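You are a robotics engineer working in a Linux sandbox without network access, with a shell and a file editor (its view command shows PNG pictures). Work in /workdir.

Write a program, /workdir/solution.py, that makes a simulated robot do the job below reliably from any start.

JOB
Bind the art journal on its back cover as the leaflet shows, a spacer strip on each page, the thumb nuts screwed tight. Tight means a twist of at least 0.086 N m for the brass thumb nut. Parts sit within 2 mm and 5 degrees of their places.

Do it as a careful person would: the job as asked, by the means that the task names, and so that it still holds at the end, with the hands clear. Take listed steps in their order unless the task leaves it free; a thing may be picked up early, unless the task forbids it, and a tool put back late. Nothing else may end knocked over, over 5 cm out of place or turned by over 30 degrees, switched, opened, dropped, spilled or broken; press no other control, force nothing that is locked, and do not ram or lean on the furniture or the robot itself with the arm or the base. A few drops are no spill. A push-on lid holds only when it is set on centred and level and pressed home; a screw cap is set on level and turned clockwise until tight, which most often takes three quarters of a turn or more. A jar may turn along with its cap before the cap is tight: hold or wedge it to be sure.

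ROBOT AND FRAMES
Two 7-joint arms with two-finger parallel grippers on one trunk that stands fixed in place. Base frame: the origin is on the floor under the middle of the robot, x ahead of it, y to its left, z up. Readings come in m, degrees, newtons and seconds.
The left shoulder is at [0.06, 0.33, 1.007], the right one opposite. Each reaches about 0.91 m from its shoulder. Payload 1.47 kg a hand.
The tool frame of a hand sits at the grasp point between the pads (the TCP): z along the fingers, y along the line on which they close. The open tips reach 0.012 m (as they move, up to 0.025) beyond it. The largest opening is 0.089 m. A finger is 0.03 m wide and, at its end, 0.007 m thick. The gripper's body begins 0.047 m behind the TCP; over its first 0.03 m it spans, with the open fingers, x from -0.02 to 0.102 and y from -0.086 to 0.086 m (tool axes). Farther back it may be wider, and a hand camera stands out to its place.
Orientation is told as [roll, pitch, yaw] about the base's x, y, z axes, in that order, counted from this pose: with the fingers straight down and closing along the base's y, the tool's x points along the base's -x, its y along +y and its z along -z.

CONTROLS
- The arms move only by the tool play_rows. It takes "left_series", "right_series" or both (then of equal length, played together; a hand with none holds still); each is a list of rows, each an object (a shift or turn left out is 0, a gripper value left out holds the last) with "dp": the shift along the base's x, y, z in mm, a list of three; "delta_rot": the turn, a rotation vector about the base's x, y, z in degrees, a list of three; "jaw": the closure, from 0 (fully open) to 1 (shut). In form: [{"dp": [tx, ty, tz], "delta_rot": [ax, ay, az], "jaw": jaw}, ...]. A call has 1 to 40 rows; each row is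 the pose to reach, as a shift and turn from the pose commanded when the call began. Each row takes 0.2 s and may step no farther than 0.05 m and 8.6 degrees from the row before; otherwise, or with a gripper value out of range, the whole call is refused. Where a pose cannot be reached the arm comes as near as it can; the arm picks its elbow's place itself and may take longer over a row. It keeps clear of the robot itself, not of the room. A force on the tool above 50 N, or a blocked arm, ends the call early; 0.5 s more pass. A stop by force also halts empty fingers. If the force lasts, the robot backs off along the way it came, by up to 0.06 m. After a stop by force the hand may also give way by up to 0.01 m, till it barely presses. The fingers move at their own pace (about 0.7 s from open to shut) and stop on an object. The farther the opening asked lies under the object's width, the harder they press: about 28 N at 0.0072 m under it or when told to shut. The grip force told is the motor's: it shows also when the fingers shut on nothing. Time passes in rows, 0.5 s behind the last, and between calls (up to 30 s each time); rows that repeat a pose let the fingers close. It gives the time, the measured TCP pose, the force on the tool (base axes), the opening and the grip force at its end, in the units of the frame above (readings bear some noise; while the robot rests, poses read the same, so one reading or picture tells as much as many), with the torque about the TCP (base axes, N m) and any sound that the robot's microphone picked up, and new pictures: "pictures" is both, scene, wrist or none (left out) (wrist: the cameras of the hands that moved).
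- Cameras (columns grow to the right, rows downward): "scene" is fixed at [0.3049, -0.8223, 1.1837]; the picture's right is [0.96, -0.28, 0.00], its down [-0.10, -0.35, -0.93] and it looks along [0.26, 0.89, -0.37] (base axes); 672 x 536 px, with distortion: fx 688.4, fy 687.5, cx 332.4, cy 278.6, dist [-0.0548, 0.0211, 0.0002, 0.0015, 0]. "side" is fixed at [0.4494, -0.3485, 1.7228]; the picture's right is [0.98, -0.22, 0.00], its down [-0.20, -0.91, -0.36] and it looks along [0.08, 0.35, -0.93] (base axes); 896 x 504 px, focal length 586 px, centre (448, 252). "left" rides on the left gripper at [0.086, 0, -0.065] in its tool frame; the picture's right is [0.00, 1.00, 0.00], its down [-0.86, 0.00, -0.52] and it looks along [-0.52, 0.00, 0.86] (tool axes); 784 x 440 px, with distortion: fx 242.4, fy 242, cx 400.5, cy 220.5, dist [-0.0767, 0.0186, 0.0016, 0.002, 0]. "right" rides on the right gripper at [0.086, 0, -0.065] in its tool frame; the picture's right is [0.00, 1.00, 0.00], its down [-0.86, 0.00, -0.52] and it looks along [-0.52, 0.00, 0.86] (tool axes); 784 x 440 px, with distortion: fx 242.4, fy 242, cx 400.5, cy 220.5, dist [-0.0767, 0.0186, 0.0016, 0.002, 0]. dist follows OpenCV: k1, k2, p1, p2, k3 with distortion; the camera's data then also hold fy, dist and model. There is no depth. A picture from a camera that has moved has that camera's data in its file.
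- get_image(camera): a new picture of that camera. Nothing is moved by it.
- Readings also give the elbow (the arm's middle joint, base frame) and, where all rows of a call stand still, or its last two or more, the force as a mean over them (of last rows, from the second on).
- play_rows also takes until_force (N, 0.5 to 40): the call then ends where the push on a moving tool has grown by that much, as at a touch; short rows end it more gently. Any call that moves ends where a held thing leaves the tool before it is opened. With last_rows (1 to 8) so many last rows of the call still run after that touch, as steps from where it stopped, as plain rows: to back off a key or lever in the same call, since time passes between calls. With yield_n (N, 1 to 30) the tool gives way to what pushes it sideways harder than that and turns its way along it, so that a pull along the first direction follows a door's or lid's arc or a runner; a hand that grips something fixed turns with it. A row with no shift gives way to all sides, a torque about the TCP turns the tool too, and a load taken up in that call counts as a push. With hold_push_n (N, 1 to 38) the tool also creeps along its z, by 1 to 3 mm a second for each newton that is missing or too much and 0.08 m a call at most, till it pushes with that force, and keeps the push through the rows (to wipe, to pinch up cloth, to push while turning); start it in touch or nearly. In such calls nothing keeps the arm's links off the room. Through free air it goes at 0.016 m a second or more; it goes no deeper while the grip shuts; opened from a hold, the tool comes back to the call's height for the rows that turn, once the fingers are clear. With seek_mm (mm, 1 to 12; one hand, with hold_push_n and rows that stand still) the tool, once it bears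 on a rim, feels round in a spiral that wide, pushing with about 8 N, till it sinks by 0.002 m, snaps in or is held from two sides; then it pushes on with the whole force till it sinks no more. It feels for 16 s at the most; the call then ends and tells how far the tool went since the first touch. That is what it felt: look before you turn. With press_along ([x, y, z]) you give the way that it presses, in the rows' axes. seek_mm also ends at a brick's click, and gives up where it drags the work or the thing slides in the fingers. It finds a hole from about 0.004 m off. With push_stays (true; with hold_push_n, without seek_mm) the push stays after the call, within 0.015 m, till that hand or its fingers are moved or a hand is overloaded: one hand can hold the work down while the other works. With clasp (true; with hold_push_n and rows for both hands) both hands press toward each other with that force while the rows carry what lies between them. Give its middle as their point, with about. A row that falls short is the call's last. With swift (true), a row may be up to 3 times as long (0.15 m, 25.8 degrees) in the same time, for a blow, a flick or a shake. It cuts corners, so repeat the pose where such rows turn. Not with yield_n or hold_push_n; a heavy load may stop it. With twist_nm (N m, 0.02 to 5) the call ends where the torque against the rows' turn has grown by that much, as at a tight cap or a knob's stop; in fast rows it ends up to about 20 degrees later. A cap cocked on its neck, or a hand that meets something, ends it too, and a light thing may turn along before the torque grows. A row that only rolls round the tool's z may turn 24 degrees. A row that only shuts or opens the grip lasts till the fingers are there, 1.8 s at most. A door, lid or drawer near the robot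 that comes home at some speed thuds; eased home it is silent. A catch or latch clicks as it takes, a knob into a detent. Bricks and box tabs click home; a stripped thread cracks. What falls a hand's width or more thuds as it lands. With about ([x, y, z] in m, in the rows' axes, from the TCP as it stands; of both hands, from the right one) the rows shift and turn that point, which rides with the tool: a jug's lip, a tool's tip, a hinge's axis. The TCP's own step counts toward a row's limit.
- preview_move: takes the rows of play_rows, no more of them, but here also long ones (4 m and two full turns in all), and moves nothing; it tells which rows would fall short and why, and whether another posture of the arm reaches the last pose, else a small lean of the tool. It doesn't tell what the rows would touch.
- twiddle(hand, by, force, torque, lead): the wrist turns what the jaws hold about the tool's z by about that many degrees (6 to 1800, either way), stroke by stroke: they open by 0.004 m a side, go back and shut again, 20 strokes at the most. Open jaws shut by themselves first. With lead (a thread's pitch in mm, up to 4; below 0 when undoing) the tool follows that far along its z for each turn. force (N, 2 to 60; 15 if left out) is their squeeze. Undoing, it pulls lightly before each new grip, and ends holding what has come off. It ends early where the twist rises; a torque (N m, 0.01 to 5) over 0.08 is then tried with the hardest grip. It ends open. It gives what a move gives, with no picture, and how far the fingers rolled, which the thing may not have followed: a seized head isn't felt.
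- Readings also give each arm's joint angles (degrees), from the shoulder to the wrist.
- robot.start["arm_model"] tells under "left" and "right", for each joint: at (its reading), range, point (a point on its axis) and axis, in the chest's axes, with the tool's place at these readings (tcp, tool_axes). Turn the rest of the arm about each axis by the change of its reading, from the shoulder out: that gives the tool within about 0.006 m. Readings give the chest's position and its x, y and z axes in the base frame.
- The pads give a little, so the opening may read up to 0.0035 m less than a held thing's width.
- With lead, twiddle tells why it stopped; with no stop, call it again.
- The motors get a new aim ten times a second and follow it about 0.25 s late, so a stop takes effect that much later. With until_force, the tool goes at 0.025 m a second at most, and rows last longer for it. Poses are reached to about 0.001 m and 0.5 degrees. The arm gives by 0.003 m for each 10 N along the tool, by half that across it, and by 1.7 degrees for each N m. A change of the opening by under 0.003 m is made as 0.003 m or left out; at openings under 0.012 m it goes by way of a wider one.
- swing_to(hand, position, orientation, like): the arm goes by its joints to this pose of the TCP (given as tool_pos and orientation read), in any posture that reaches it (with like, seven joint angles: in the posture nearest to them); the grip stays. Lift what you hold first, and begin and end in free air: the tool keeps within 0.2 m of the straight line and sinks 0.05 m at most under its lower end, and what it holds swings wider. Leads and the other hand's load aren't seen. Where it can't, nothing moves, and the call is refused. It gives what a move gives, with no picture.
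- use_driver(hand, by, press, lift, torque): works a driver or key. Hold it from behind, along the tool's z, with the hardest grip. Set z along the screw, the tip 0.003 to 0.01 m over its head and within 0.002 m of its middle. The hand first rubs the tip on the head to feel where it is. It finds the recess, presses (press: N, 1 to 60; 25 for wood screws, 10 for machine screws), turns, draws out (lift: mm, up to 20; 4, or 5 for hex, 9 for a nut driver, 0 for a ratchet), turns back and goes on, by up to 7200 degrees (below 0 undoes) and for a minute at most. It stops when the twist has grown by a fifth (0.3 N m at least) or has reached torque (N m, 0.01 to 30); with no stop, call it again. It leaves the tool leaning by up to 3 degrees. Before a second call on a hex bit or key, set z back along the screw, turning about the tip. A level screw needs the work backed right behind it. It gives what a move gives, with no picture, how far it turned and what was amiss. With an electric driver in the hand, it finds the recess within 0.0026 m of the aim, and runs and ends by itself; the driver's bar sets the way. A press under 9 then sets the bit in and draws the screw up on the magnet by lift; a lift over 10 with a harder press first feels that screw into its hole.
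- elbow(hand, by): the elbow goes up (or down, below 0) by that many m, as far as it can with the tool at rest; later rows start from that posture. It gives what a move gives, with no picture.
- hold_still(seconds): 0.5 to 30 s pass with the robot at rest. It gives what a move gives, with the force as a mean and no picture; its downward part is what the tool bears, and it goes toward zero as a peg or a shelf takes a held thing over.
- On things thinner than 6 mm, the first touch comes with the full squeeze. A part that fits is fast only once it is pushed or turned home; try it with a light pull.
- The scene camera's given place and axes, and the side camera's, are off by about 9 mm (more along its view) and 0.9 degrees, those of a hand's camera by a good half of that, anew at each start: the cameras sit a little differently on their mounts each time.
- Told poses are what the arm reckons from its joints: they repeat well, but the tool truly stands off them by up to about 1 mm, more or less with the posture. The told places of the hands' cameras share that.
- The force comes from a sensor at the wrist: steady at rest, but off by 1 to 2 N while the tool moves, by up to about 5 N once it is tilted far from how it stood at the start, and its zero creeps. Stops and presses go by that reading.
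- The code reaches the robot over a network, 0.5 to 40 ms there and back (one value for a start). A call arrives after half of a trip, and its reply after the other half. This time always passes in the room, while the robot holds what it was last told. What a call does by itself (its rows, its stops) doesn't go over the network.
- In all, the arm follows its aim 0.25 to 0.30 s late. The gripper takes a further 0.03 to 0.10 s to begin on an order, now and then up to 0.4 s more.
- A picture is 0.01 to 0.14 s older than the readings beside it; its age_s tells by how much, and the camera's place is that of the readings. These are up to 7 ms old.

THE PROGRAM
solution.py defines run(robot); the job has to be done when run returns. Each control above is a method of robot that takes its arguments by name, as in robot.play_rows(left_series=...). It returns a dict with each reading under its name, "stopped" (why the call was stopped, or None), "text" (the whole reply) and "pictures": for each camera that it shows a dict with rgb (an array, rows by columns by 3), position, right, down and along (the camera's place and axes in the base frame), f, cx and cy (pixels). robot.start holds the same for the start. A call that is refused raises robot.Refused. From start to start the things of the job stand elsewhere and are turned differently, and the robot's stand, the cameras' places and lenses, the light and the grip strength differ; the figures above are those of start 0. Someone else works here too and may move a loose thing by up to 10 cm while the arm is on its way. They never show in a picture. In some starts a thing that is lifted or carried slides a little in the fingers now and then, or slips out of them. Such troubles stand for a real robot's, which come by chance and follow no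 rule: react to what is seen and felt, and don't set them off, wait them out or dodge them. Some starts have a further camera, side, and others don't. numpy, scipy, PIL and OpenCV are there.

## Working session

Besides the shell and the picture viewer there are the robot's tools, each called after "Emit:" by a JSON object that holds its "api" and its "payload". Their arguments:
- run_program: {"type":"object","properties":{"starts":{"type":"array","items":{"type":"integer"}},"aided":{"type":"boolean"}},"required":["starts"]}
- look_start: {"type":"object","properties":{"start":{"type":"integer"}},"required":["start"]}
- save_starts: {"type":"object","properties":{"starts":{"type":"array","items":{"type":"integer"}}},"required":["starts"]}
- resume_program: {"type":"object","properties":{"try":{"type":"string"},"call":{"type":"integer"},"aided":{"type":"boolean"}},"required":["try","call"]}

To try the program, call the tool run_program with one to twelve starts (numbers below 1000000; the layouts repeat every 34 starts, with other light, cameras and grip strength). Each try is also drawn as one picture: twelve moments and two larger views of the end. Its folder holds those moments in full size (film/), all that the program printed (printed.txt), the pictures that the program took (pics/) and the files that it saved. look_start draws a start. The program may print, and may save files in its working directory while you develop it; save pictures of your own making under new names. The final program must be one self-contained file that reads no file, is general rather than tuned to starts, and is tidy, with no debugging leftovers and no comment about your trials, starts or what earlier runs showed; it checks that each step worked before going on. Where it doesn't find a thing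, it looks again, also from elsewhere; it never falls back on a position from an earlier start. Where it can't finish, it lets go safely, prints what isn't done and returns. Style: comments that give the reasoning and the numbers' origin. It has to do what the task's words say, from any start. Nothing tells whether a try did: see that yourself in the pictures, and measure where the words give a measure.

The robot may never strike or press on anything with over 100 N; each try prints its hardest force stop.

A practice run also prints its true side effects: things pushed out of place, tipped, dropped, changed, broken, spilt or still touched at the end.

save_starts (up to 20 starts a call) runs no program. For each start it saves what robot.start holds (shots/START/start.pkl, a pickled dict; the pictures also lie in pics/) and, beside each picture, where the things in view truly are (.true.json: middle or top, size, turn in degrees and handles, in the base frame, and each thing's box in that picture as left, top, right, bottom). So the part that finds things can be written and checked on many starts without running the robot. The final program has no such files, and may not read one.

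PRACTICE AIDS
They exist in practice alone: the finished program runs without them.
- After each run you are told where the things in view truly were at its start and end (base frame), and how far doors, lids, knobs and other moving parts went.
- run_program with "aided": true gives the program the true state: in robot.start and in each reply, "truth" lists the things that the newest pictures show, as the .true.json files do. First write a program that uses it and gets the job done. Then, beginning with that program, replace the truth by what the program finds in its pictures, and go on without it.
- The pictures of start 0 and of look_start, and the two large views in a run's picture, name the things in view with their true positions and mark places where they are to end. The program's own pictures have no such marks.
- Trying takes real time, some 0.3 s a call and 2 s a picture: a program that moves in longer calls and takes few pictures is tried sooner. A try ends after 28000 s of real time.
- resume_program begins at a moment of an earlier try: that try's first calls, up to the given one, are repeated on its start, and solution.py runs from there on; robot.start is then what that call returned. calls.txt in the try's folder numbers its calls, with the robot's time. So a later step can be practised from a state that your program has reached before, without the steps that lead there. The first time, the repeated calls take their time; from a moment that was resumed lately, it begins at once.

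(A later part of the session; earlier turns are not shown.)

View /workdir/view/m.png

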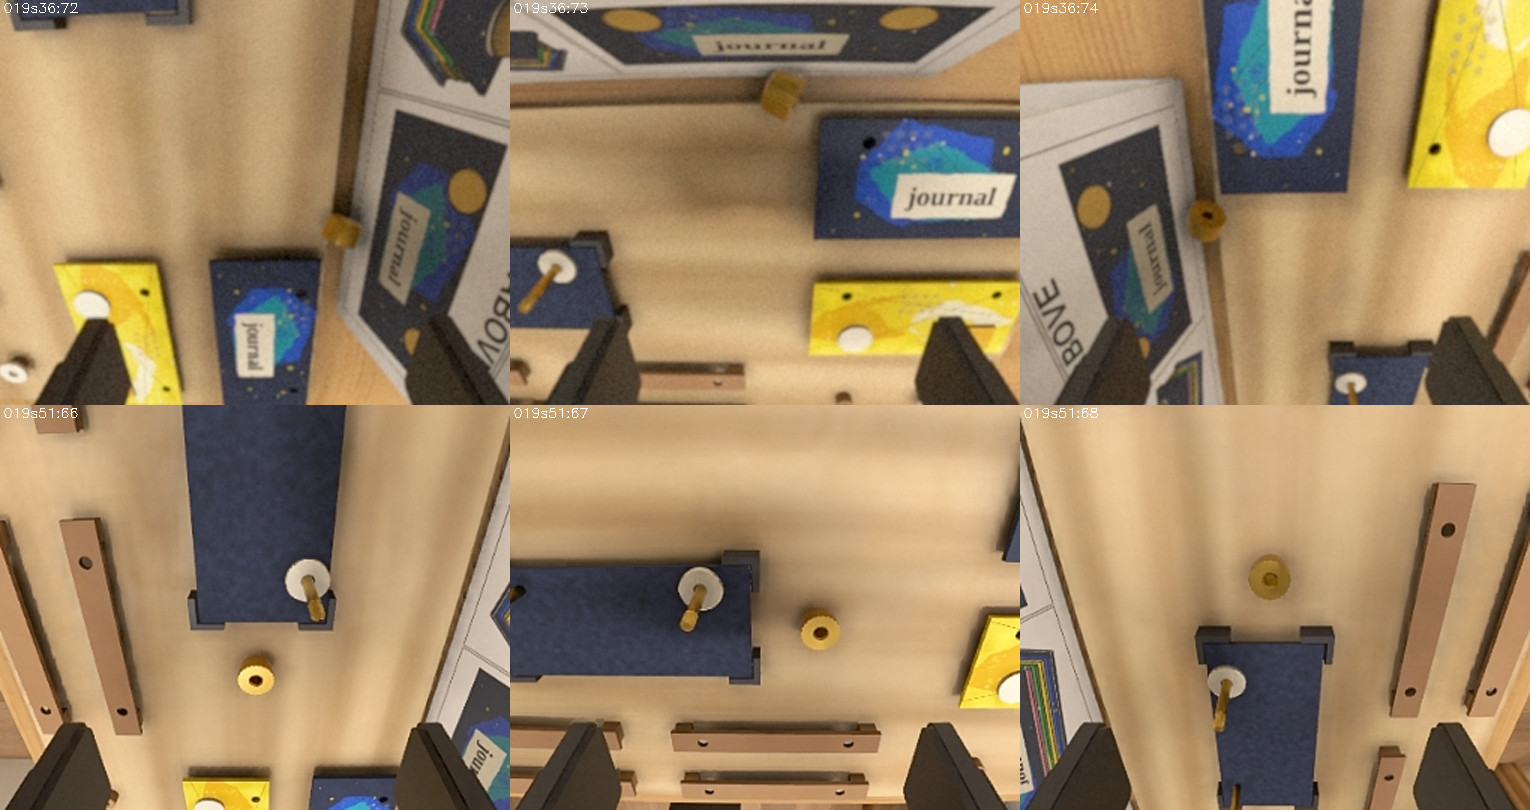

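```bash
cd /workdir; wc -l src/*.py; cat src/head.py src/geometry.py src/kit.py src/gripper.py src/camera.py
```

```text
  137 src/camera.py
   77 src/geometry.py
  195 src/gripper.py
    9 src/head.py
  523 src/job.py
   34 src/kit.py
  252 src/plan.py
   88 src/room.py
   79 src/survey.py
  253 src/vision.py
 1647 total
from collections import namedtuple
from functools import cache, cached_property
from itertools import combinations, product

import cv2
import numpy as np
from scipy.ndimage import binary_fill_holes
from scipy.optimize import least_squares, linprog
from scipy.spatial.transform import Rotation as Rot
# ---------------------------------------------------------------------------------------------
# Poses are 4 x 4 matrices in the base frame; lengths in m, angles in degrees.
# ---------------------------------------------------------------------------------------------
X, Y, Z = np.eye(3)


def unit(v):
    return v / np.maximum(np.linalg.norm(v, axis=-1, keepdims=True), 1e-12)


def wrap(degrees):
    return (degrees + 180.0) % 360.0 - 180.0


def azimuth(v):
    return np.degrees(np.arctan2(v[..., 1], v[..., 0]))


def ramp(value, zero, one):
    return np.clip((value - zero) / (one - zero), 0.0, 1.0)


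def shift(*xyz):
    pose = np.eye(4)
    pose[:3, 3] = np.ravel(xyz)
    return pose


def turn(axis, degrees=1.0):
    pose = np.eye(4)
    pose[:3, :3] = cv2.Rodrigues(np.radians(np.multiply(axis, float(degrees))))[0]
    return pose


def turn_between(start, end):
    return Rot.from_matrix(end[:3, :3] @ start[:3, :3].T).as_rotvec(degrees=True)


def apply(pose, points):
    return points @ pose[:3, :3].T + pose[:3, 3]


def invert(pose):
    return np.linalg.inv(pose)


def tilt(pose):
    return np.degrees(np.arccos(np.clip(pose[2, 2], -1, 1)))


def level(pose):
    return shift(pose[:3, 3]) @ turn(Z, azimuth(pose[:3, 0]))


def unrolled(pose):
    """The pose turned about its x until its y is level."""
    return pose @ turn(X, -np.degrees(np.arctan2(pose[2, 1], pose[2, 2])))


def distance(a, b):
    return np.linalg.norm(a[:3, 3] - b[:3, 3])


def placed(poses, points):
    """The points under each of many poses."""
    return np.einsum("nij,mj->nmi", poses[:, :3, :3], points) + poses[:, None, :3, 3]


def circle(radius, z, count=48):
    angles = np.linspace(0, 2 * np.pi, count, endpoint=False)
    return np.c_[radius * np.cos(angles), radius * np.sin(angles), np.full(count, z)]


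def corners_of(length, width, height, is_round=False):
    if is_round:
        return np.r_[circle(width / 2, height), circle(width / 2, 0)]
    return np.array(list(product((-0.5, 0.5), (-0.5, 0.5), (0, 1)))) * (length, width, height)
# ---------------------------------------------------------------------------------------------
# The kit. Sizes are the parts' own, in m. A part's frame sits at the middle of its underside,
# x along its length, y toward the spine, z up; `spine` is how far its holes lie off the middle.
# A tint is (log red/green, log blue/green, log green) against the pale board in the same picture,
# which cancels light and colour cast; the bounds are drawn halfway to the next colour on the table.
# ---------------------------------------------------------------------------------------------
Kind = namedtuple("Kind", "name length width thick spine tint round")
BACK = Kind("back cover", 0.126, 0.058, 0.003, 0.019, ((-0.52, -0.21), (0.5, 1.05), (-4, -0.7)), False)
FRONT = BACK._replace(name="front cover")
BLUE = Kind("blue page", 0.120, 0.055, 0.0023, 0.0185, ((-3, -0.5), (0.42, 3), (-3, 1)), False)
YELLOW = BLUE._replace(name="yellow page", tint=((-0.25, 0.28), (-6, -0.55), (-1.6, 1)))
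GREEN = BLUE._replace(name="green page", tint=((-3, -0.25), (-0.9, -0.05), (-3, 1)))
PINK = BLUE._replace(name="pink page", tint=((0.2, 3), (0.33, 3), (-3, 1)))
STRIP = Kind("spacer strip", 0.120, 0.015, 0.003, 0.0, ((0.075, 0.25), (-0.09, 0.13), (-2.2, -0.15)), False)
WASHER = Kind("washer", 0.019, 0.019, 0.003, 0.0, ((-0.28, -0.055), (0.11, 0.45), (-1.3, 1)), True)
NUT = Kind("thumb nut", 0.018, 0.018, 0.010, 0.0, ((-0.25, 0.8), (-3, -0.3), (-3, 1)), True)
PAGES = (BLUE, YELLOW, GREEN, PINK)
GOLD = ((-0.22, 0.18), (-3, -0.3), (-3, 1))    # a nut's top; its wall mirrors the reddish wood
PALE = ((-0.08, 0.065), (-0.11, 0.12), (-1.2, 0.4))   # the boards, as against the orange table

# The leaflet's steps 2 to 12, from the back cover up.
STEPS = (BLUE, STRIP, YELLOW, STRIP, GREEN, STRIP, PINK, STRIP, FRONT, WASHER, WASHER, NUT, NUT)

HOLE = 0.006          # the holes' diameter; the posts are 5 mm thick and 3.2 mm at the tip
POSTS = (-0.042, 0.042)
POST_TOP = 0.038      # above the back cover's underside
SHOULDER = 0.0295     # here the thin threaded tip ends in a flat step
CHAMFER = 0.00045     # on a washer's rim
NUT_SINKS = 0.003     # a nut slips this far over the tip before its thread begins
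PITCH = 0.0008
ART = 0.003           # the collage on a page and the dome on a nut stand this much higher at most
REST = 0.008          # the parts and the back cover lie this high above the board, on small rests
BOARD = 0.009         # the board's thickness
LEAFLET = (0.420, 0.297)   # A3
# ---------------------------------------------------------------------------------------------
# The hands. A hand's pose is thought of as the bearing of its camera from the TCP (0 is away
# from the robot) with the fingers straight down, followed by a lean about a level axis.
# ---------------------------------------------------------------------------------------------
WIDEST = 0.089
DOWN = turn(X, 180)          # fingers down, camera at bearing 0
TOLD_ZERO = turn(Y, 180)     # the pose that orientations are told from


def tip_length(opening):
    """How far the fingertips reach beyond the TCP (found by touch): they swing on a linkage."""
    return np.interp(opening, [0, 0.018, 0.036, 0.055, 0.071, 0.089], [0.0245, 0.0254, 0.0247, 0.0222, 0.0187, 0.0124])


def hand_bodies(opening):
    """Corners of the convex bodies that a hand's own camera sees, in the tool frame: pads, links, palm."""
    tip, half = tip_length(opening), opening / 2
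    pad = [(x, half + y, tip - z) for x in (-0.015, 0.015) for y, z in ((0, 0), (0.006, 0), (0, 0.038), (0.012, 0.038))]
    link = [(x, y, z) for x in (-0.014, 0.014)
            for y, z in ((half + 0.004, tip - 0.035), (half + 0.022, tip - 0.040), (0.012, -0.065), (0.066 + 0.45 * half, -0.065))]
    palm = [(x * wide, y, z) for x in (-1, 1) for y in (-0.055, 0.055) for wide, z in ((0.026, -0.047), (0.031, -0.07))]
    return [np.array(body) * (1, side, 1) for body in (pad, link) for side in (1, -1)] + [np.array(palm)]


@cache
def hand_points(opening):
    """Points about 5 mm apart on those bodies, on the camera, on the box at the hand's back and on the wrist."""
    boxes = [((0.070, 0.104), (-0.015, 0.015), (-0.047, -0.082)), ((-0.063, -0.03), (-0.02, 0.02), (-0.075, -0.115))]
    points = np.vstack([np.linspace(a, b, 2 + int(np.linalg.norm(a - b) / 0.005))
                        for body in hand_bodies(opening) + [np.array(list(product(*box))) for box in boxes]
                        for a, b in combinations(body, 2) if np.sum(abs(a - b) > 1e-6) <= 2])
    wrist = [circle(0.045, z, 16) for z in np.linspace(-0.10, -0.28, 7)]
    return np.vstack([points[np.unique(np.round(points / 0.003), axis=0, return_index=True)[1]], *wrist])


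def hand_pose(position, bearing, lean=(0, 0, 0)):
    return shift(position) @ turn(lean) @ turn(Z, bearing) @ DOWN


def bearing_and_lean(pose):
    lean = unit(np.cross(-Z, pose[:3, 2])) * (180 - tilt(pose))
    return azimuth((turn(-lean) @ pose)[:3, 0]), lean


def glide(start, end, step=0.04):
    """Poses along the straight way, `step` m and 8 degrees apart at most (a row may take 50 mm and 8.6).

    The camera never swings through bearing 180, where the last joint has its stop.
    """
    a, b = (np.r_[pose[:3, 3], np.hstack(bearing_and_lean(pose))] for pose in (start, end))
    count = max(np.linalg.norm((b - a)[:3]) / step, (abs(b[3] - a[3]) + np.linalg.norm((b - a)[4:])) / 8, 1)
    return [hand_pose(v[:3], v[3], v[4:]) for v in np.linspace(a, b, int(np.ceil(count)) + 1)[1:]]


class Hand:
    def __init__(self, robot, name):
        self.robot, self.name, self.reading = robot, name, robot.start
        self.side = 1 if name == "left" else -1
        arm = robot.start["arm_model"][name]
        shoulder, elbow, wrist = (np.array(arm["point"][joint]) for joint in (0, 3, 4))
        self.shoulder = shoulder + robot.start["chest position"]
        self.arm_length = np.linalg.norm(elbow - shoulder) + np.linalg.norm(wrist - elbow)
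        along = self.measured[:3, 2]
        self.wrist_behind = (arm["tcp"] - wrist) @ along
        self.wrist_beside = np.linalg.norm(np.cross(arm["tcp"] - wrist, along))
        self.aim, self.readings_taken = self.measured, 1
        self.opening = WIDEST
        self.mount, self.board_tint = np.zeros(6), None
        # Out of the other arm's way: at shoulder height, a forearm ahead and a little outward.
        self.parking = hand_pose(self.shoulder + (0.45, 0.16 * self.side, 0), -90 * self.side)

    def read(self, key):
        return np.array(self.reading[f"{self.name}_{key}"])

    @property
    def measured(self):
        pose = shift(self.read("tool_pos"))
        pose[:3, :3] = Rot.from_euler("xyz", self.read("orientation"), degrees=True).as_matrix()
        return pose @ TOLD_ZERO

    @property
    def bearing(self):
        return bearing_and_lean(self.aim)[0]

    def holds(self, kind):
        """Whether the jaws, told to grip, stand as wide as this part. The pads give by up to 3.5 mm,
        and a page that is held askew is narrower still."""
        less = 0.006 if kind.width > 0.03 else 0.0035
        return self.opening < kind.width - 0.005 and -less < self.read("gripper_width") - kind.width < 0.002

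    def unfold(self):
        """Go to the parking place with the elbow up and the joints in the middle of their ranges.
        From a posture with the elbow out, the first joint meets its stop on the way across the bench."""
        angles = Rot.from_matrix((self.parking @ TOLD_ZERO)[:3, :3]).as_euler("xyz", degrees=True)
        self.reading = self.robot.swing_to(hand=self.name, position=list(self.parking[:3, 3]), orientation=list(angles),
                                           like=[0, 0, 0, 100, 0, 80, -90])
        self.follow(self.parking, self.reading["stopped"])

    def spare_reach(self, pose):
        """By how many m the arm is longer than this pose needs; below 0 it falls short.

        The wrist joint can lie anywhere on a circle round the tool's axis. A pose with the camera
        within 40 degrees of facing the shoulder is too near the last joint's stop and counts as out of reach.
        """
        outward = pose[:3, 3] - self.shoulder
        bearing = bearing_and_lean(pose)[0]
        if abs(bearing - azimuth(outward)) > 140 or abs(bearing) > 170:
            return -1.0
        along = outward @ pose[:3, 2] - self.wrist_behind
        across = np.linalg.norm(np.cross(outward, pose[:3, 2])) - self.wrist_beside
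        return self.arm_length - np.hypot(along, across)

    def play(self, poses, opening=None, **options):
        """Go through the poses, a row each. Returns why the arm was stopped, or None."""
        for first in range(0, len(poses), 40):
            chunk = poses[first:first + 40]
            rows = [{"dp": list(1000 * (pose[:3, 3] - self.aim[:3, 3])), "delta_rot": list(turn_between(self.aim, pose))}
                    for pose in chunk]
            if opening is not None:
                self.opening = min(opening, WIDEST)
                rows[0]["jaw"] = 1 - self.opening / WIDEST
            self.reading = self.robot.play_rows(**{f"{self.name}_series": rows}, **options)
            self.follow(chunk[-1], self.reading["stopped"])
            if self.reading["stopped"] or distance(self.aim, chunk[-1]) > 0.01:
                return self.reading["stopped"] or "it fell short"
        return None

    def follow(self, goal, stopped):
        """Keep track of the commanded pose, which the rows count from and no reading tells.

        A move ends some 0.4 mm off it at random, so readings are averaged in; where the robot
        itself has changed the aim, the average starts anew.
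        """
        measured = self.measured
        off, turned = measured[:3, 3] - goal[:3, 3], turn_between(goal, measured)
        astray = stopped or np.linalg.norm(off) > 0.0025 or np.linalg.norm(turned) > 1.5
        self.readings_taken = 1 if astray else min(self.readings_taken + 1, 8)
        self.aim = turn(turned / self.readings_taken) @ goal
        self.aim[:3, 3] = goal[:3, 3] + off / self.readings_taken

    def move(self, pose, opening=None, step=0.04, **options):
        return self.play(glide(self.aim, pose, step), opening, **options)

    def rise(self, by, **options):
        return self.move(shift(0, 0, by) @ self.aim, **options)

    def sink(self, pose):
        """Go down to a pose until something is touched, slowly enough to stop within a mm. Returns the height left."""
        self.move(pose, step=0.0015, until_force=3)
        return self.measured[2, 3] - pose[2, 3]

    def seek(self, goal):
        """From a touch above the goal, let the robot feel round for a hole and follow it down. Returns the height left.
        If the part were free already, it would feel round at the bottom instead; so it first has to bear a push."""
        light = self.read("wrist_force")[2]
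        self.rise(-0.002)
        if self.read("wrist_force")[2] > light + 1:
            self.play([self.aim] * 2, hold_push_n=3, seek_mm=2.5, press_along=[0, 0, -1])
            self.follow(self.measured, True)
        return self.sink(shift(0, 0, goal[2, 3] - self.aim[2, 3]) @ self.aim)

    def rub_down(self, goal, enough):
        """Sink toward the goal; while more than `enough` is left, spiral out from the touch and in again, to find a hole
        too shallow for seek(). The arm gives 0.3 mm for each N, so this presses with 3 to 5 N. The
        book is dragged along within its play, so the spiral is wider than a hole's. Returns the height left."""
        height = self.sink(goal)
        touch = shift(0, 0, height) @ goal
        spiral = [shift(0.0024 * out * np.cos(0.9 * row), 0.0024 * out * np.sin(0.9 * row), -0.0009 - 0.0007 * out) @ touch
                  for row, out in enumerate(1 - abs(np.linspace(-0.9, 1, 40)))]
        for _ in range(4):
            if height > enough:
                self.play(spiral, until_force=9)
                height = self.sink(goal)
        return height

    def set_jaws(self, opening):
        return self.play([self.aim] * 2, opening)

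    def grip(self, kind):
        """Shut on a part with full force, which the jaws have from 7.2 mm under its width. On a wide part they
        are sent no farther: if one pad missed it, the other would shove it along. Tells whether they hold it."""
        self.set_jaws(kind.width - 0.009 if kind.width > 0.03 else 0.0)
        return self.holds(kind)

    def view(self, picture):
        bodies = [apply(self.measured, body) for body in hand_bodies(self.read("gripper_width"))]
        return View(picture, bodies, self.mount, self.board_tint)

    def rest(self):
        self.reading = self.robot.hold_still(seconds=0.5)

    def look(self):
        """A picture with the arm at rest: pictures are older than the pose told with them."""
        self.rest()
        return self.view(self.robot.get_image(camera=self.name)["pictures"][self.name])
BOARD_TINT = (0.23, -0.46, 5.0)   # the board's own tint, before a camera's cast and exposure


def mean_seen(values):
    values = np.ravel(values)
    return np.nanmean(values) if np.isfinite(values).any() else np.nan


class View:
    """One picture, the place of the camera that took it, and the convex bodies of the hand that hide part of it."""

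    def __init__(self, picture, bodies=(), mount=np.zeros(6), board=None):
        self.rgb = picture["rgb"]
        self.focal = np.array([picture["f"], picture.get("fy") or picture["f"]])
        self.centre = np.array([picture["cx"], picture["cy"]])
        self.dist = np.array(picture.get("dist") if picture.get("dist") is not None else np.zeros(5), float)
        self.origin = np.array(picture["position"], float)
        self.axes = Rot.from_matrix(np.transpose([picture[k] for k in ("right", "down", "along")])).as_matrix()
        self.bodies, self.board, self.alike = bodies, board, {}
        self.remount(mount)

    def remount(self, mount):
        """Correct the camera's pose by a shift and a rotation vector in its own axes."""
        self.origin = self.origin + self.axes @ mount[:3]
        self.axes = self.axes @ Rot.from_rotvec(mount[3:]).as_matrix()
        self.hide([])

    def hide(self, bodies):
        """Take no notice of what shows where these convex bodies are."""
        self.bodies = [*self.bodies, *bodies]
        hidden = np.zeros(self.rgb.shape[:2], np.uint8)
        for corners in self.bodies:
            cv2.fillConvexPoly(hidden, cv2.convexHull(self.project(corners).round().astype(np.int32)), 1)
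        self.hidden = cv2.dilate(hidden, np.ones((3, 3), np.uint8))

    def sample(self, image, pixels):
        """Values of an image of this view at pixels; NaN outside it and behind the hand."""
        u, v = pixels.astype(np.float32).transpose(2, 0, 1)
        values = cv2.remap(image, u, v, cv2.INTER_LINEAR)
        values[cv2.remap(self.hidden, u, v, cv2.INTER_NEAREST, borderValue=1) > 0] = np.nan
        return values

    @cached_property
    def colour(self):
        return cv2.GaussianBlur(self.rgb.astype(np.float32), (0, 0), 0.6)

    def raw_tint(self):
        red, green, blue = np.log(self.colour + 4).transpose(2, 0, 1)
        return np.dstack([red - green, blue - green, green])

    def find_board_tint(self):
        """How the lit board shows in this picture: the commonest tint near the board's own."""
        some, board = self.raw_tint()[::3, ::3].reshape(-1, 3), np.array(BOARD_TINT)
        for spread in (0.13, 0.08, 0.06):
            alike = some[np.hypot(some[:, 0] - board[0], (some[:, 1] - board[1]) / 1.5) < spread]
            if len(alike) > 50:
                board = np.median(alike[alike[:, 2] >= np.percentile(alike[:, 2], 70)], axis=0)
        return board

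    @cached_property
    def tint(self):
        """The tint against the board's. Shade is lit by the warm room, so it is redder and less blue; that is taken out."""
        tint = self.raw_tint() - (self.find_board_tint() if self.board is None else self.board)
        return (tint + tint[..., 2:].clip(-1.5, 0) * (0.07, -0.1, 0)).astype(np.float32)

    def likeness(self, bounds):
        """0 to 1 for each pixel: does its tint lie within these (softened) bounds?"""
        if bounds not in self.alike:
            alike = np.ones(self.hidden.shape, np.float32)
            for channel, (low, high) in zip(self.tint.transpose(2, 0, 1), bounds):
                for bound, inward in ((low, 1), (high, -1)):
                    soft = inward * (0.025 + 0.12 * abs(bound))
                    alike *= ramp(channel, bound - soft, bound + soft)
            if bounds in (NUT.tint, GOLD):   # the highlight on brass has the colour of the lamp
                alike[binary_fill_holes(alike > 0.5) & (self.tint[..., 2] > 0)] = 1.0
            self.alike[bounds] = alike
        return self.alike[bounds]

    def share(self, bounds, points):
        """How much of what shows at these points has this tint; NaN if none of them shows."""
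        return mean_seen(self.sample(self.likeness(bounds), self.project(points)[None]))

    def project(self, points):
        local = (points - self.origin) @ self.axes
        xy = np.clip(local[..., :2] / np.maximum(local[..., 2:], 1e-4), -4.0, 4.0)
        x, y = xy[..., 0], xy[..., 1]
        k1, k2, p1, p2, k3 = self.dist
        r2 = x * x + y * y
        gain = 1 + r2 * (k1 + r2 * (k2 + r2 * k3))
        return np.stack([x * gain + 2 * p1 * x * y + p2 * (r2 + 2 * x * x),
                         y * gain + 2 * p2 * x * y + p1 * (r2 + 2 * y * y)], -1) * self.focal + self.centre

    def rays(self, pixels):
        """Unit rays through pixels, in the camera's own axes."""
        flat = cv2.undistortPointsIter(((pixels - self.centre) / self.focal)[:, None], np.eye(3), self.dist,
                                       None, None, (cv2.TERM_CRITERIA_COUNT, 30, 0))[:, 0]
        return unit(np.c_[flat, np.ones(len(flat))])


def calibrate(views):
    """Find how a hand camera really sits on its mount, from pictures of the still scene.

    Two rays to the same spot of texture must meet; the mount is chosen so that they do. Returns
    the mount's correction and the spots' places, or None if the pictures do not settle it.
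    """
    sift = cv2.SIFT_create(contrastThreshold=0.015, enable_precise_upscale=True)
    features = []
    for view in views:
        spots, marks = sift.detectAndCompute(cv2.cvtColor(view.rgb, cv2.COLOR_RGB2GRAY), 1 - view.hidden)
        features.append((view.rays(np.array([s.pt for s in spots])), marks))
    pairs = [(i, j, features[i][0][best.queryIdx], features[j][0][best.trainIdx])
             for i in range(len(views)) for j in range(i)
             for best, second in cv2.BFMatcher().knnMatch(features[i][1], features[j][1], k=2)
             if best.distance < 0.7 * second.distance]
    first, second, ray1, ray2 = map(np.array, zip(*pairs))
    origins, axes = np.array([v.origin for v in views]), np.array([v.axes for v in views])

    def meet(mount):
        origin, frame = origins + axes @ mount[:3], axes @ Rot.from_rotvec(mount[3:]).as_matrix()
        a, b = np.einsum("nij,nj->ni", frame[first], ray1), np.einsum("nij,nj->ni", frame[second], ray2)
        base, normal = origin[second] - origin[first], np.cross(a, b)
        sine = np.linalg.norm(normal, axis=1) + 1e-9
        far1, far2 = ((np.cross(base, r) * normal).sum(1) / sine ** 2 for r in (b, a))
        miss = (base * normal).sum(1) / sine / np.hypot(far1, far2) * views[0].focal[0]
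        sound = (np.minimum(far1, far2) > 0.08) & (np.maximum(far1, far2) < 1.5) & (sine > 0.05)
        return miss, sound, origin[first] + a * far1[:, None]

    mount = np.zeros(6)
    for pixels in (6.0, 1.5, 0.5):
        miss, sound, _ = meet(mount)
        keep = sound & (abs(miss) < 3 * pixels)
        fit = least_squares(lambda m: meet(m)[0][keep], mount, loss="cauchy", f_scale=pixels, x_scale=0.002)
        mount = fit.x
    miss, sound, places = meet(mount)
    keep = sound & (abs(miss) < 0.7)
    doubt = 0.4 * np.sqrt(np.diag(np.linalg.pinv(fit.jac.T @ fit.jac)))   # for rays good to 0.4 pixels
    return (mount, places[keep]) if keep.sum() > 100 and doubt[:3].max() < 0.0006 else None
```

```bash
cd /workdir; cat src/room.py src/plan.py
```

```text
# ---------------------------------------------------------------------------------------------
# What the hands must keep clear of.
# ---------------------------------------------------------------------------------------------
def body_of(kind):
    """The corners of the space that a part takes up, in its own frame."""
    return corners_of(kind.length, kind.width, kind.thick + (ART if kind is NUT else 0), kind.round)


def fixtures_of(part):
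    """The bodies that stay where a part lay: the rests under it, or the back cover's brackets and posts."""
    if part.kind is BACK:
        posts = [corners_of(HOLE, HOLE, POST_TOP, True) + (x, BACK.spine, 0) for x in POSTS]
        brackets = [corners_of(*size, BACK.thick) + np.multiply(place, (*corner, 0)) for corner in product((-1, 1), repeat=2)
                    for size, place in (((0.018, 0.004), (0.059, 0.032, 0)), ((0.004, 0.018), (0.066, 0.025, 0)))]
        return [apply(part.pose, body) for body in posts + brackets]
    if part.kind is NUT:
        return []
    if part.kind is WASHER:   # a pedestal with a pin through the hole
        return [apply(part.home, corners_of(0.012, 0.012, WASHER.thick, True))]
    apart, length, width = (0.054, 0.010, 0.011) if part.kind is STRIP else (0.0305, 0.008, 0.030)
    return [apply(part.home, corners_of(length, width, 0) + (x, 0, 0)) for x in (-apart, apart)]


class Room:
    """A map of heights round the bench, the leaflet that leans behind it, and the wall behind that."""
    HALF, CELL = np.array([0.40, 0.60]), 0.001

    def __init__(self, views, bench, leaflet):
        self.bench, self.leaflet = bench, leaflet
        self.level = bench[2, 3]
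        # The leaflet's top comes no nearer to the wall than this, so the wall is taken to begin there.
        self.wall = (invert(bench) @ leaflet @ shift(0, LEAFLET[1], 0))[0, 3] + 0.04
        (pale,), _ = plan_view(views, [PALE], bench @ shift(0, 0, -REST), self.HALF, 2 * self.CELL)
        pale = cv2.morphologyEx(cv2.resize(pale, None, fx=2, fy=2), cv2.MORPH_OPEN, np.ones((9, 9), np.uint8))
        self.ground = np.where(pale < 0, self.level - REST - BOARD, self.level - REST).astype(np.float32)
        for outline in cv2.findContours((pale > 0).astype(np.uint8), cv2.RETR_EXTERNAL, cv2.CHAIN_APPROX_SIMPLE)[0]:
            board = cv2.boxPoints(cv2.minAreaRect(outline))   # a board goes on under the parts that hide it
            cv2.fillConvexPoly(self.ground, board.round().astype(np.int32), self.level - REST)

    def cells(self, points):
        cells = np.round((apply(invert(self.bench), points)[:, :2] + self.HALF) / self.CELL)
        return np.clip(cells, 0, 2 * self.HALF / self.CELL).astype(np.int32)

    def heights(self, parts, without, margin):
        """The map with the parts and fixtures on it, all grown sideways by a margin."""
        bodies = [apply(part.pose, body_of(part.kind)) for part in parts if part is not without]
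        heights = self.ground.copy()
        for body in sorted(bodies + [b for part in parts for b in fixtures_of(part)], key=lambda b: b[:, 2].max()):
            cv2.fillConvexPoly(heights, cv2.convexHull(self.cells(body)), float(body[:, 2].max()))
        return cv2.dilate(heights, cv2.getStructuringElement(cv2.MORPH_ELLIPSE, [2 * round(margin / self.CELL) + 1] * 2))

    def above(self, heights, points):
        """How high each point is above the map."""
        return points[:, 2] - heights[tuple(self.cells(points).T[::-1])]

    def sideroom(self, points):
        """How far the points stay from the wall and from the leaflet, which has its stand behind it."""
        across, up, out = apply(invert(self.leaflet), points).T
        leaflet = np.max([abs(across) - LEAFLET[0] / 2, up - LEAFLET[1], out], axis=0)
        return min(leaflet.min(), self.wall - apply(invert(self.bench), points)[:, 0].max())

    def cruising(self, pose, points, load=None):
        """The pose, raised until these points of the tool pass over the posts with nuts on them. A round part
        could turn over or roll off if it fell from there, so away from the book it is carried just above the rests."""
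        points = apply(pose, points)
        if not (load and load.round):
            return shift(0, 0, max(0.0, self.level + POST_TOP + 0.017 - points[:, 2].min())) @ pose
        apart = (abs(apply(invert(self.bench), points)[:, :2]) - (BACK.width / 2, BACK.length / 2)).max(axis=1)
        floor = self.level + 0.012 + (POST_TOP + 0.005) * ramp(apart, 0.055, 0.015)
        return shift(0, 0, (floor - points[:, 2]).max()) @ pose

    def way(self, hand, goal, points, load):
        """Poses at cruising height from over the hand to over the goal, drawn back from the leaflet if need be.
        A page is carried along the free lane in front of the posts: if it falls there, it lies flat and unharmed."""
        def ahead(pose):
            return (invert(self.bench) @ pose)[0, 3]

        def room(pose):
            return min(0.015, 0.015 + hand.spare_reach(pose), self.sideroom(apply(pose, points)))

        start, end = ends = self.cruising(hand.aim, points, load), self.cruising(goal, points, load)
        lane = [shift(self.bench[:3, 0] * (-0.016 - ahead(pose))) @ pose for pose in ends]
        back = [shift(self.bench[:3, 0] * min(0.0, -0.05 - ahead(pose))) @ pose for pose in ends]
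        in_lane = load is not None and load.width > 0.03 and distance(*ends) > 0.03
        ways = [[self.cruising(pose, points, load) for a, b in zip([start] + stops, stops + [end])
                 for pose in glide(a, b, 0.02 if load else 0.04)]
                for stops in [lane] * int(in_lane) + [[], back[1:], back[:1], back]]
        return max(ways, key=lambda poses: round(min(map(room, poses)), 3))
# ---------------------------------------------------------------------------------------------
# Choosing a grasp. The pads pinch a part across its width. The far parts lie beyond the reach of
# an upright hand, so the hand may roll about the line on which it closes: the pads then stay flat
# on the part's edges, and the wrist comes some 5 mm nearer to the shoulder for each degree.
# ---------------------------------------------------------------------------------------------
APPROACH = 0.007   # the jaws come down this much wider than the part, which is seen to about 1 mm
PUSHING = 0.004    # their opening while they push a part; shut on nothing, they would press on each other
RUN_UP = 0.005     # they come down this far behind the part that they push


class Grip:
    """A way to hold a kind of part: the point `spot` of the pads' lower edge lies under the point
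    `offset` of the part's middle line, and the hand is rolled and pitched about it."""

    def __init__(self, kind, roll, spot=0.0, offset=0.0, pitch=0.0):
        self.kind, self.offset = kind, offset
        self.roll = roll
        spot -= 0.0003 * roll   # of a rolled pad, the low end does the holding
        # The pads' lowest corner goes 7.8 mm under the part's top: a slide of 4 mm does not lose it
        # then, and the rests leave that much room. A rolled pad overlaps less, so it gets 1 mm more.
        corner = (0.015 + np.sign(roll) * spot) * abs(np.sin(np.radians(roll)))
        self.below = -0.002 if kind is NUT else 0.0078 - kind.thick + min(0.00004 * abs(roll), 0.001) - corner
        self.pose = (shift(offset, 0, -self.below) @ turn(X, pitch) @ turn(Y, -roll) @ DOWN
                     @ shift(-spot, 0, -tip_length(kind.width)))
        self.opening = kind.width + APPROACH
        # Where the pads get hold: of a long edge 3 mm from their low corners, of a round part at the spot.
        along = np.clip(-0.012 * np.sign(roll), spot - (kind.length - kind.width) / 2, spot + (kind.length - kind.width) / 2)
        self.holding = np.array([(along, side * kind.width / 2, tip_length(kind.width)) for side in (1, -1)])
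        # Leaning counts against a grip, the more so with the camera on the low side.
        self.handicap = max(roll, -1.5 * roll) + 1500 * abs(spot) + 500 * abs(offset) + 10 * abs(pitch)


@cache
def grips(kind, rough):
    """The grips for a kind. To be moved only, a sheet need not be held true: the hand may then take it
    by its very end, and pitch, which adds 4 mm of reach a degree."""
    if kind.round:
        return [Grip(kind, roll, spot) for roll in range(-24, 37, 4) for spot in np.arange(-0.009, 0.013, 0.003)
                if abs(spot - 0.0003 * roll) < (0.0101 if kind is NUT else 0.0126)]
    offsets = [mm / 1000 for mm in (0, 10, 20, 30) + (45,) * rough if mm == 0 or kind.length > kind.width]
    return [Grip(kind, roll, 0.0, offset, pitch) for roll in range(-12, 45, 4)
            for offset in np.union1d(offsets, np.negative(offsets)) for pitch in (0,) + (-4, 4, -7, 7) * rough]


def is_aslant(kind, pose):
    """Whether a part tilts too much to go over the posts as it is."""
    return tilt(pose) > (12 if kind.round else 3)


def steepness(pose):
    """By how many degrees a sheet rises across its width, toward its spine."""
    return np.degrees(np.arcsin(pose[2, 1]))


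def as_gripped(kind, pose):
    """The shape and pose that a part has for the pads. Of a sheet that lies aslant they meet the outermost
    edges, as of a narrower one at the height of its lower edge; a washer they take by its level diameter.
    A sheet that is held over 16 degrees askew may flip up, so the hand follows a steep one but for 12."""
    if not is_aslant(kind, pose):
        return kind, level(pose)
    along = unit(pose[:3, 2] * (1, 1, 0)) if kind.round else pose[:3, 0]
    across = unit(np.cross(Z, along))
    frame = shift(apply(pose, kind.thick / 2 * Z))
    frame[:3, :3] = np.transpose([along, across, np.cross(along, across)])
    if kind.round:
        return kind._replace(round=False), frame @ shift(0, 0, -kind.thick / 2)
    frame = frame @ turn(X, np.sign(steepness(pose)) * max(abs(steepness(pose)) - 12, 0))
    _, side, low = apply(invert(frame) @ pose, corners_of(kind.length, kind.width, kind.thick)).min(axis=0)
    return kind._replace(width=round(-2 * side, 3)), frame @ shift(0, 0, low)


def overlap_of(kind, pose, grip, hand_pose):
    """How far the shallower pad reaches under the top of a part at this pose."""
    return kind.thick - apply(invert(pose) @ hand_pose, grip.holding)[:, 2].max()


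def strain(hand, pose, room, opening):
    """How awkward it is to work at this pose from above, in degrees of lean; infinite if it cannot be done."""
    points = hand_points(opening)
    spare = hand.spare_reach(room.cruising(pose, points))
    gap = room.sideroom(apply(pose, points)) if spare > 0.003 else 0.0
    if gap < 0.004:
        return np.inf
    twisted = abs(bearing_and_lean(pose)[0] + 90 * hand.side)   # the wrist is at ease with the camera facing inward
    return 6 * ramp(spare, 0.015, 0.003) + 30 * ramp(gap, 0.014, 0.004) + 0.03 * twisted


Grasp = namedtuple("Grasp", "hand grip facing seat cost")
Push = namedtuple("Push", "hand pose by on_ground cost")


class Planner:
    """Ways to get at one part among the others. `near` is the hand that is at work."""

    def __init__(self, hands, near, room, parts, part):
        self.hands, self.near, self.room, self.parts, self.part = hands, near, room, parts, part
        # The things around: as they are, grown by how well their places are known, and by a gap that is comfortable.
        self.bare, self.tight, self.roomy = (room.heights(parts, part, margin) for margin in (0.0, 0.0015, 0.007))

    def raised(self, heights, pose, grip):
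        points = np.vstack([hand_points(grip.opening), hand_points(grip.kind.width)])
        return max(0.0, 0.001 - self.room.above(heights, apply(pose, points)).min())

    def settled(self, grasp):
        """The hand's pose for a grasp, raised as far as the things around need it."""
        pose = as_gripped(self.part.kind, self.part.pose)[1] @ turn(Z, grasp.facing) @ grasp.grip.pose
        return shift(0, 0, self.raised(self.tight, pose, grasp.grip)) @ pose

    def grasp(self, place, seat=None, rough=False):
        """The least awkward way to take the part from a place and to bring it to a seat, or None."""
        part = self.part
        kind, lying = as_gripped(part.kind, place)
        facings = range(-180, 180, 15 if kind.round else 180)
        options = []
        for hand, grip in product(self.hands, grips(kind, rough)):
            takes, sets = ({facing: strain(hand, pose @ turn(Z, facing) @ grip.pose, self.room, grip.opening) if pose is not None else 0
                            for facing in facings} for pose in (lying, seat))
            if kind is NUT:   # it has to be turned at once, clockwise
                sets = {facing: max(sets[wrap(facing - by)] for by in range(0, 61, 15)) for facing in facings}
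            for facing in facings:
                seated = facing if kind.spine else min(sets, key=sets.get)
                cost = grip.handicap + takes[facing] + sets[seated] + (0 if hand is self.near else 6)
                if np.isfinite(cost):
                    options.append(Grasp(hand, grip, facing, None if seat is None else seat @ turn(Z, seated - facing), cost))
        best = None
        for option in sorted(options, key=lambda option: option.cost):
            if best and option.cost > best.cost:
                break
            pose = lying @ turn(Z, option.facing) @ option.grip.pose
            needed = self.raised(self.tight, pose, option.grip)
            overlap = overlap_of(part.kind, place, option.grip, shift(0, 0, needed) @ pose)
            askew = np.degrees(np.arcsin(abs(pose[:3, 1] @ place[:3, 2])))
            if overlap < -0.001 or askew > 16.5:   # heights are seen to about 1 mm
                continue
            wished = self.raised(self.roomy, pose, option.grip)
            cost = option.cost + 8000 * needed + 2000 * min(wished - needed, 0.006) + 70 * ramp(overlap, 0.002, 0.0)
            cost += 70 * ramp(abs(steepness(place)), 17, 40) * (not part.kind.round)
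            cost += 40 * sum(distance(pose, miss) < 0.012 and pose[:3, 1] @ miss[:3, 1] > 0.85 for miss in part.missed)
            if not best or cost < best.cost:
                best = option._replace(cost=cost)
        return best

    def resting(self, pose):
        """How the part comes to lie at the place of this pose: on the lowest plane that clears all that is under it."""
        kind, flat = self.part.kind, level(pose)
        under = np.vstack([outline(kind, grown, 200) for grown in np.arange(-0.001, -kind.width / 2, -0.003)]) * (1, 1, 0)
        gaps = self.room.above(self.bare, apply(flat, under))
        gaps[gaps < -0.002 - apply(pose, under)[:, 2].max() + flat[2, 3]] = REST   # it cannot climb
        up, along, across = linprog([1, 0, 0], -np.c_[np.ones(len(under)), under[:, :2]], gaps, bounds=(None, None)).x
        return flat @ shift(0, 0, up) @ turn(np.degrees(np.arctan([across, -along, 0])))

    def free_way(self, way):
        """How many mm, up to 80, the part can slide this way before its rim meets something."""
        part, room = self.part, self.room
        rim = apply(part.pose, outline(part.kind, -0.004 if part.kind.round else -0.0015, 200) * (1, 1, 0))   # a round one glances off
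        sunk = np.minimum(room.above(self.bare, rim), 0.0) - 0.0015   # what it already lies on is no obstacle
        for mm in range(0, 80, 2):
            moved = rim + way * (mm + 2) / 1000
            if (room.above(self.bare, moved) < sunk).any() or room.sideroom(moved) < min(room.sideroom(rim), 0.005):
                return mm
        return 80

    def pushers(self, by):
        """The ways to shift the part so, with the tips of the nearly shut fingers behind its edge."""
        kind, room, way = self.part.kind, self.room, unit(by)
        along = turn(Z, azimuth(way))
        rim = apply(invert(along) @ self.part.pose, outline(kind, 0, 400))
        with_part = room.heights(self.parts, None, 0.0015)
        path = np.linspace(0, by + RUN_UP * way, 2 + int(np.linalg.norm(by) / 0.005))
        for facing, roll in product(range(0, 360, 90), range(-24, 37, 4)):
            turned = turn(Z, facing) @ turn(Y, -roll) @ DOWN
            if turned[0, 2] > 0.01:   # fingers that slant forward would ride up on the part
                continue
            points = apply(turned, hand_points(PUSHING))
            lowest = points[points[:, 2] < points[:, 2].min() + 0.0002]
            leading = lowest[lowest[:, 0] > lowest[:, 0].max() - 0.0005]
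            # A push a little off the middle turns a part by a few degrees only.
            for aside in np.array([0, -1, 1]) * min(0.35 * np.ptp(leading[:, 1]) + 0.15 * np.ptp(rim[:, 1]), 0.01):
                met = rim[abs(rim[:, 1] - rim[:, 1].mean() - aside) < np.ptp(leading[:, 1]) / 2 + 0.001]
                behind, _, height = met[met[:, 0] < met[:, 0].min() + 0.001].mean(axis=0)
                # The tips go as low as they can, to keep up with a part that drops off what it leans on.
                pose = along @ shift((behind - RUN_UP, rim[:, 1].mean() + aside, height - 0.025) - leading.mean(axis=0)) @ turned
                start = apply(pose, hand_points(PUSHING))
                swept = (start[start[:, 2] < room.level + 0.05] + path[:, None]).reshape(-1, 3)
                ground, beside, needed, wished = (0.001 - room.above(*pair).min() for pair in
                                                  ((self.tight, start), (with_part, start), (self.tight, swept), (self.roomy, swept)))
                needed = max(needed, beside, 0.0)
                overlap = 0.025 + kind.thick / 2 - needed
                pose = shift(0, 0, needed) @ pose
                cost = abs(roll) + 1000 * abs(aside) + 10 * (np.ptp(leading[:, 1]) < 0.01)
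                cost += 2000 * np.clip(wished - needed, 0, 0.006) + 70 * ramp(overlap, 0.002, 0.0)
                for hand in self.hands if overlap > 0 else []:
                    effort = max(strain(hand, shift(step) @ pose, room, PUSHING) for step in path[[0, -1]])
                    yield Push(hand, pose, by, ground > needed - 0.0005, cost + effort + (0 if hand is self.near else 6))

    def push(self):
        """The Push after which the part is taken best, or None."""
        part, options = self.part, []
        for way in circle(1, 0, 8 if part.kind.round else 4) @ level(part.pose)[:3, :3].T:
            for mm in np.setdiff1d(np.minimum((6, 12, 18, 26, 40, 60, 80), self.free_way(way)), (0, 2)):
                place = shift(way * mm / 1000) @ part.pose
                push = min(self.pushers(way * mm / 1000), key=lambda push: push.cost, default=None)
                if push is None or np.isinf(push.cost):
                    break
                grasp = self.grasp(self.resting(place), rough=True)
                ahead, across, _ = apply(invert(self.room.bench), place[:3, 3])
                # With no grasp in sight, the nearer to the robot the better; but it is not to leave the board.
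                cost = push.cost + (grasp.cost + 0.3 * mm if grasp else 400 + 500 * ahead - mm)
                cost += 5000 * (max(-0.12 - ahead, 0) + max(abs(across) - 0.29, 0))
                cost += 150 * sum(np.linalg.norm(place[:3, 3] - aim) < 0.012 for aim in part.aimed_at)
                options.append(push._replace(cost=cost))
        return min(options, key=lambda push: push.cost, default=None)


def is_threaded(kind, pose, seat):
    """Whether a part seen at this pose has its holes on the posts, at whatever height. The book has 2 mm of play
    and may have been nudged: a flat sheet below the tips would have to be 10 mm off to lie beside a post."""
    holes = np.array([(x, kind.spine, 0) for x in ((0,) if kind.round else POSTS)])
    seen = apply(invert(seat) @ pose, holes)
    low = not (kind.round or is_aslant(kind, pose)) and pose[2, 3] < seat[2, 3] + 0.004
    return np.linalg.norm((seen[:, None] - holes)[..., :2], axis=2).min(axis=1).max() < (0.008 if low else 0.0045)


def choose_stance(hand, room, spot, facings):
    """The easiest pose in which the hand has the lowest edge of its fingertips on a spot, given as a level pose."""
    def cost(stance):
        roll, pose = stance
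        effort = abs(roll) + 0.05 * abs(bearing_and_lean(pose)[0] - hand.bearing)
        return effort + strain(hand, pose, room, NUT.width + 0.012)

    return min(((roll, spot @ turn(Z, facing) @ turn(Y, -roll) @ DOWN @ shift(0.013 * np.sign(roll), 0, -tip_length(0.01)))
                for roll in range(-24, 37, 4) for facing in facings), key=cost)[1]


def choose_stroke(hand, room, nut):
    """The grip, the facing and the sweep (degrees) of the longest stroke that can turn a nut on its post."""
    facings = np.arange(-180, 181, 10)
    best = (-np.inf,)
    for roll in range(-24, 25, 4):
        grip = Grip(NUT, roll)
        free = [np.isfinite(strain(hand, nut @ turn(Z, facing) @ grip.pose, room, NUT.width + 0.010)) for facing in facings]
        sweep = 0
        for facing, here, before in zip(facings[1:], free[1:], free):
            sweep = sweep + 10 if here and before else 0
            best = max(best, (min(sweep, 200) - 3 * abs(roll), grip, facing, min(sweep, 200)), key=lambda option: option[0])
    return best[1:]


def stroke(axis, grip, degrees, step=8, press=0.0006):
    """The poses of a hand that turns a nut clockwise. It follows the thread, and `press` m more: 2 N to make it bite."""
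    return [axis @ shift(0, 0, -press - PITCH * by / 360) @ turn(Z, -by) @ grip
            for by in np.linspace(0, degrees, int(np.ceil(degrees / step)) + 1)[1:]]
```

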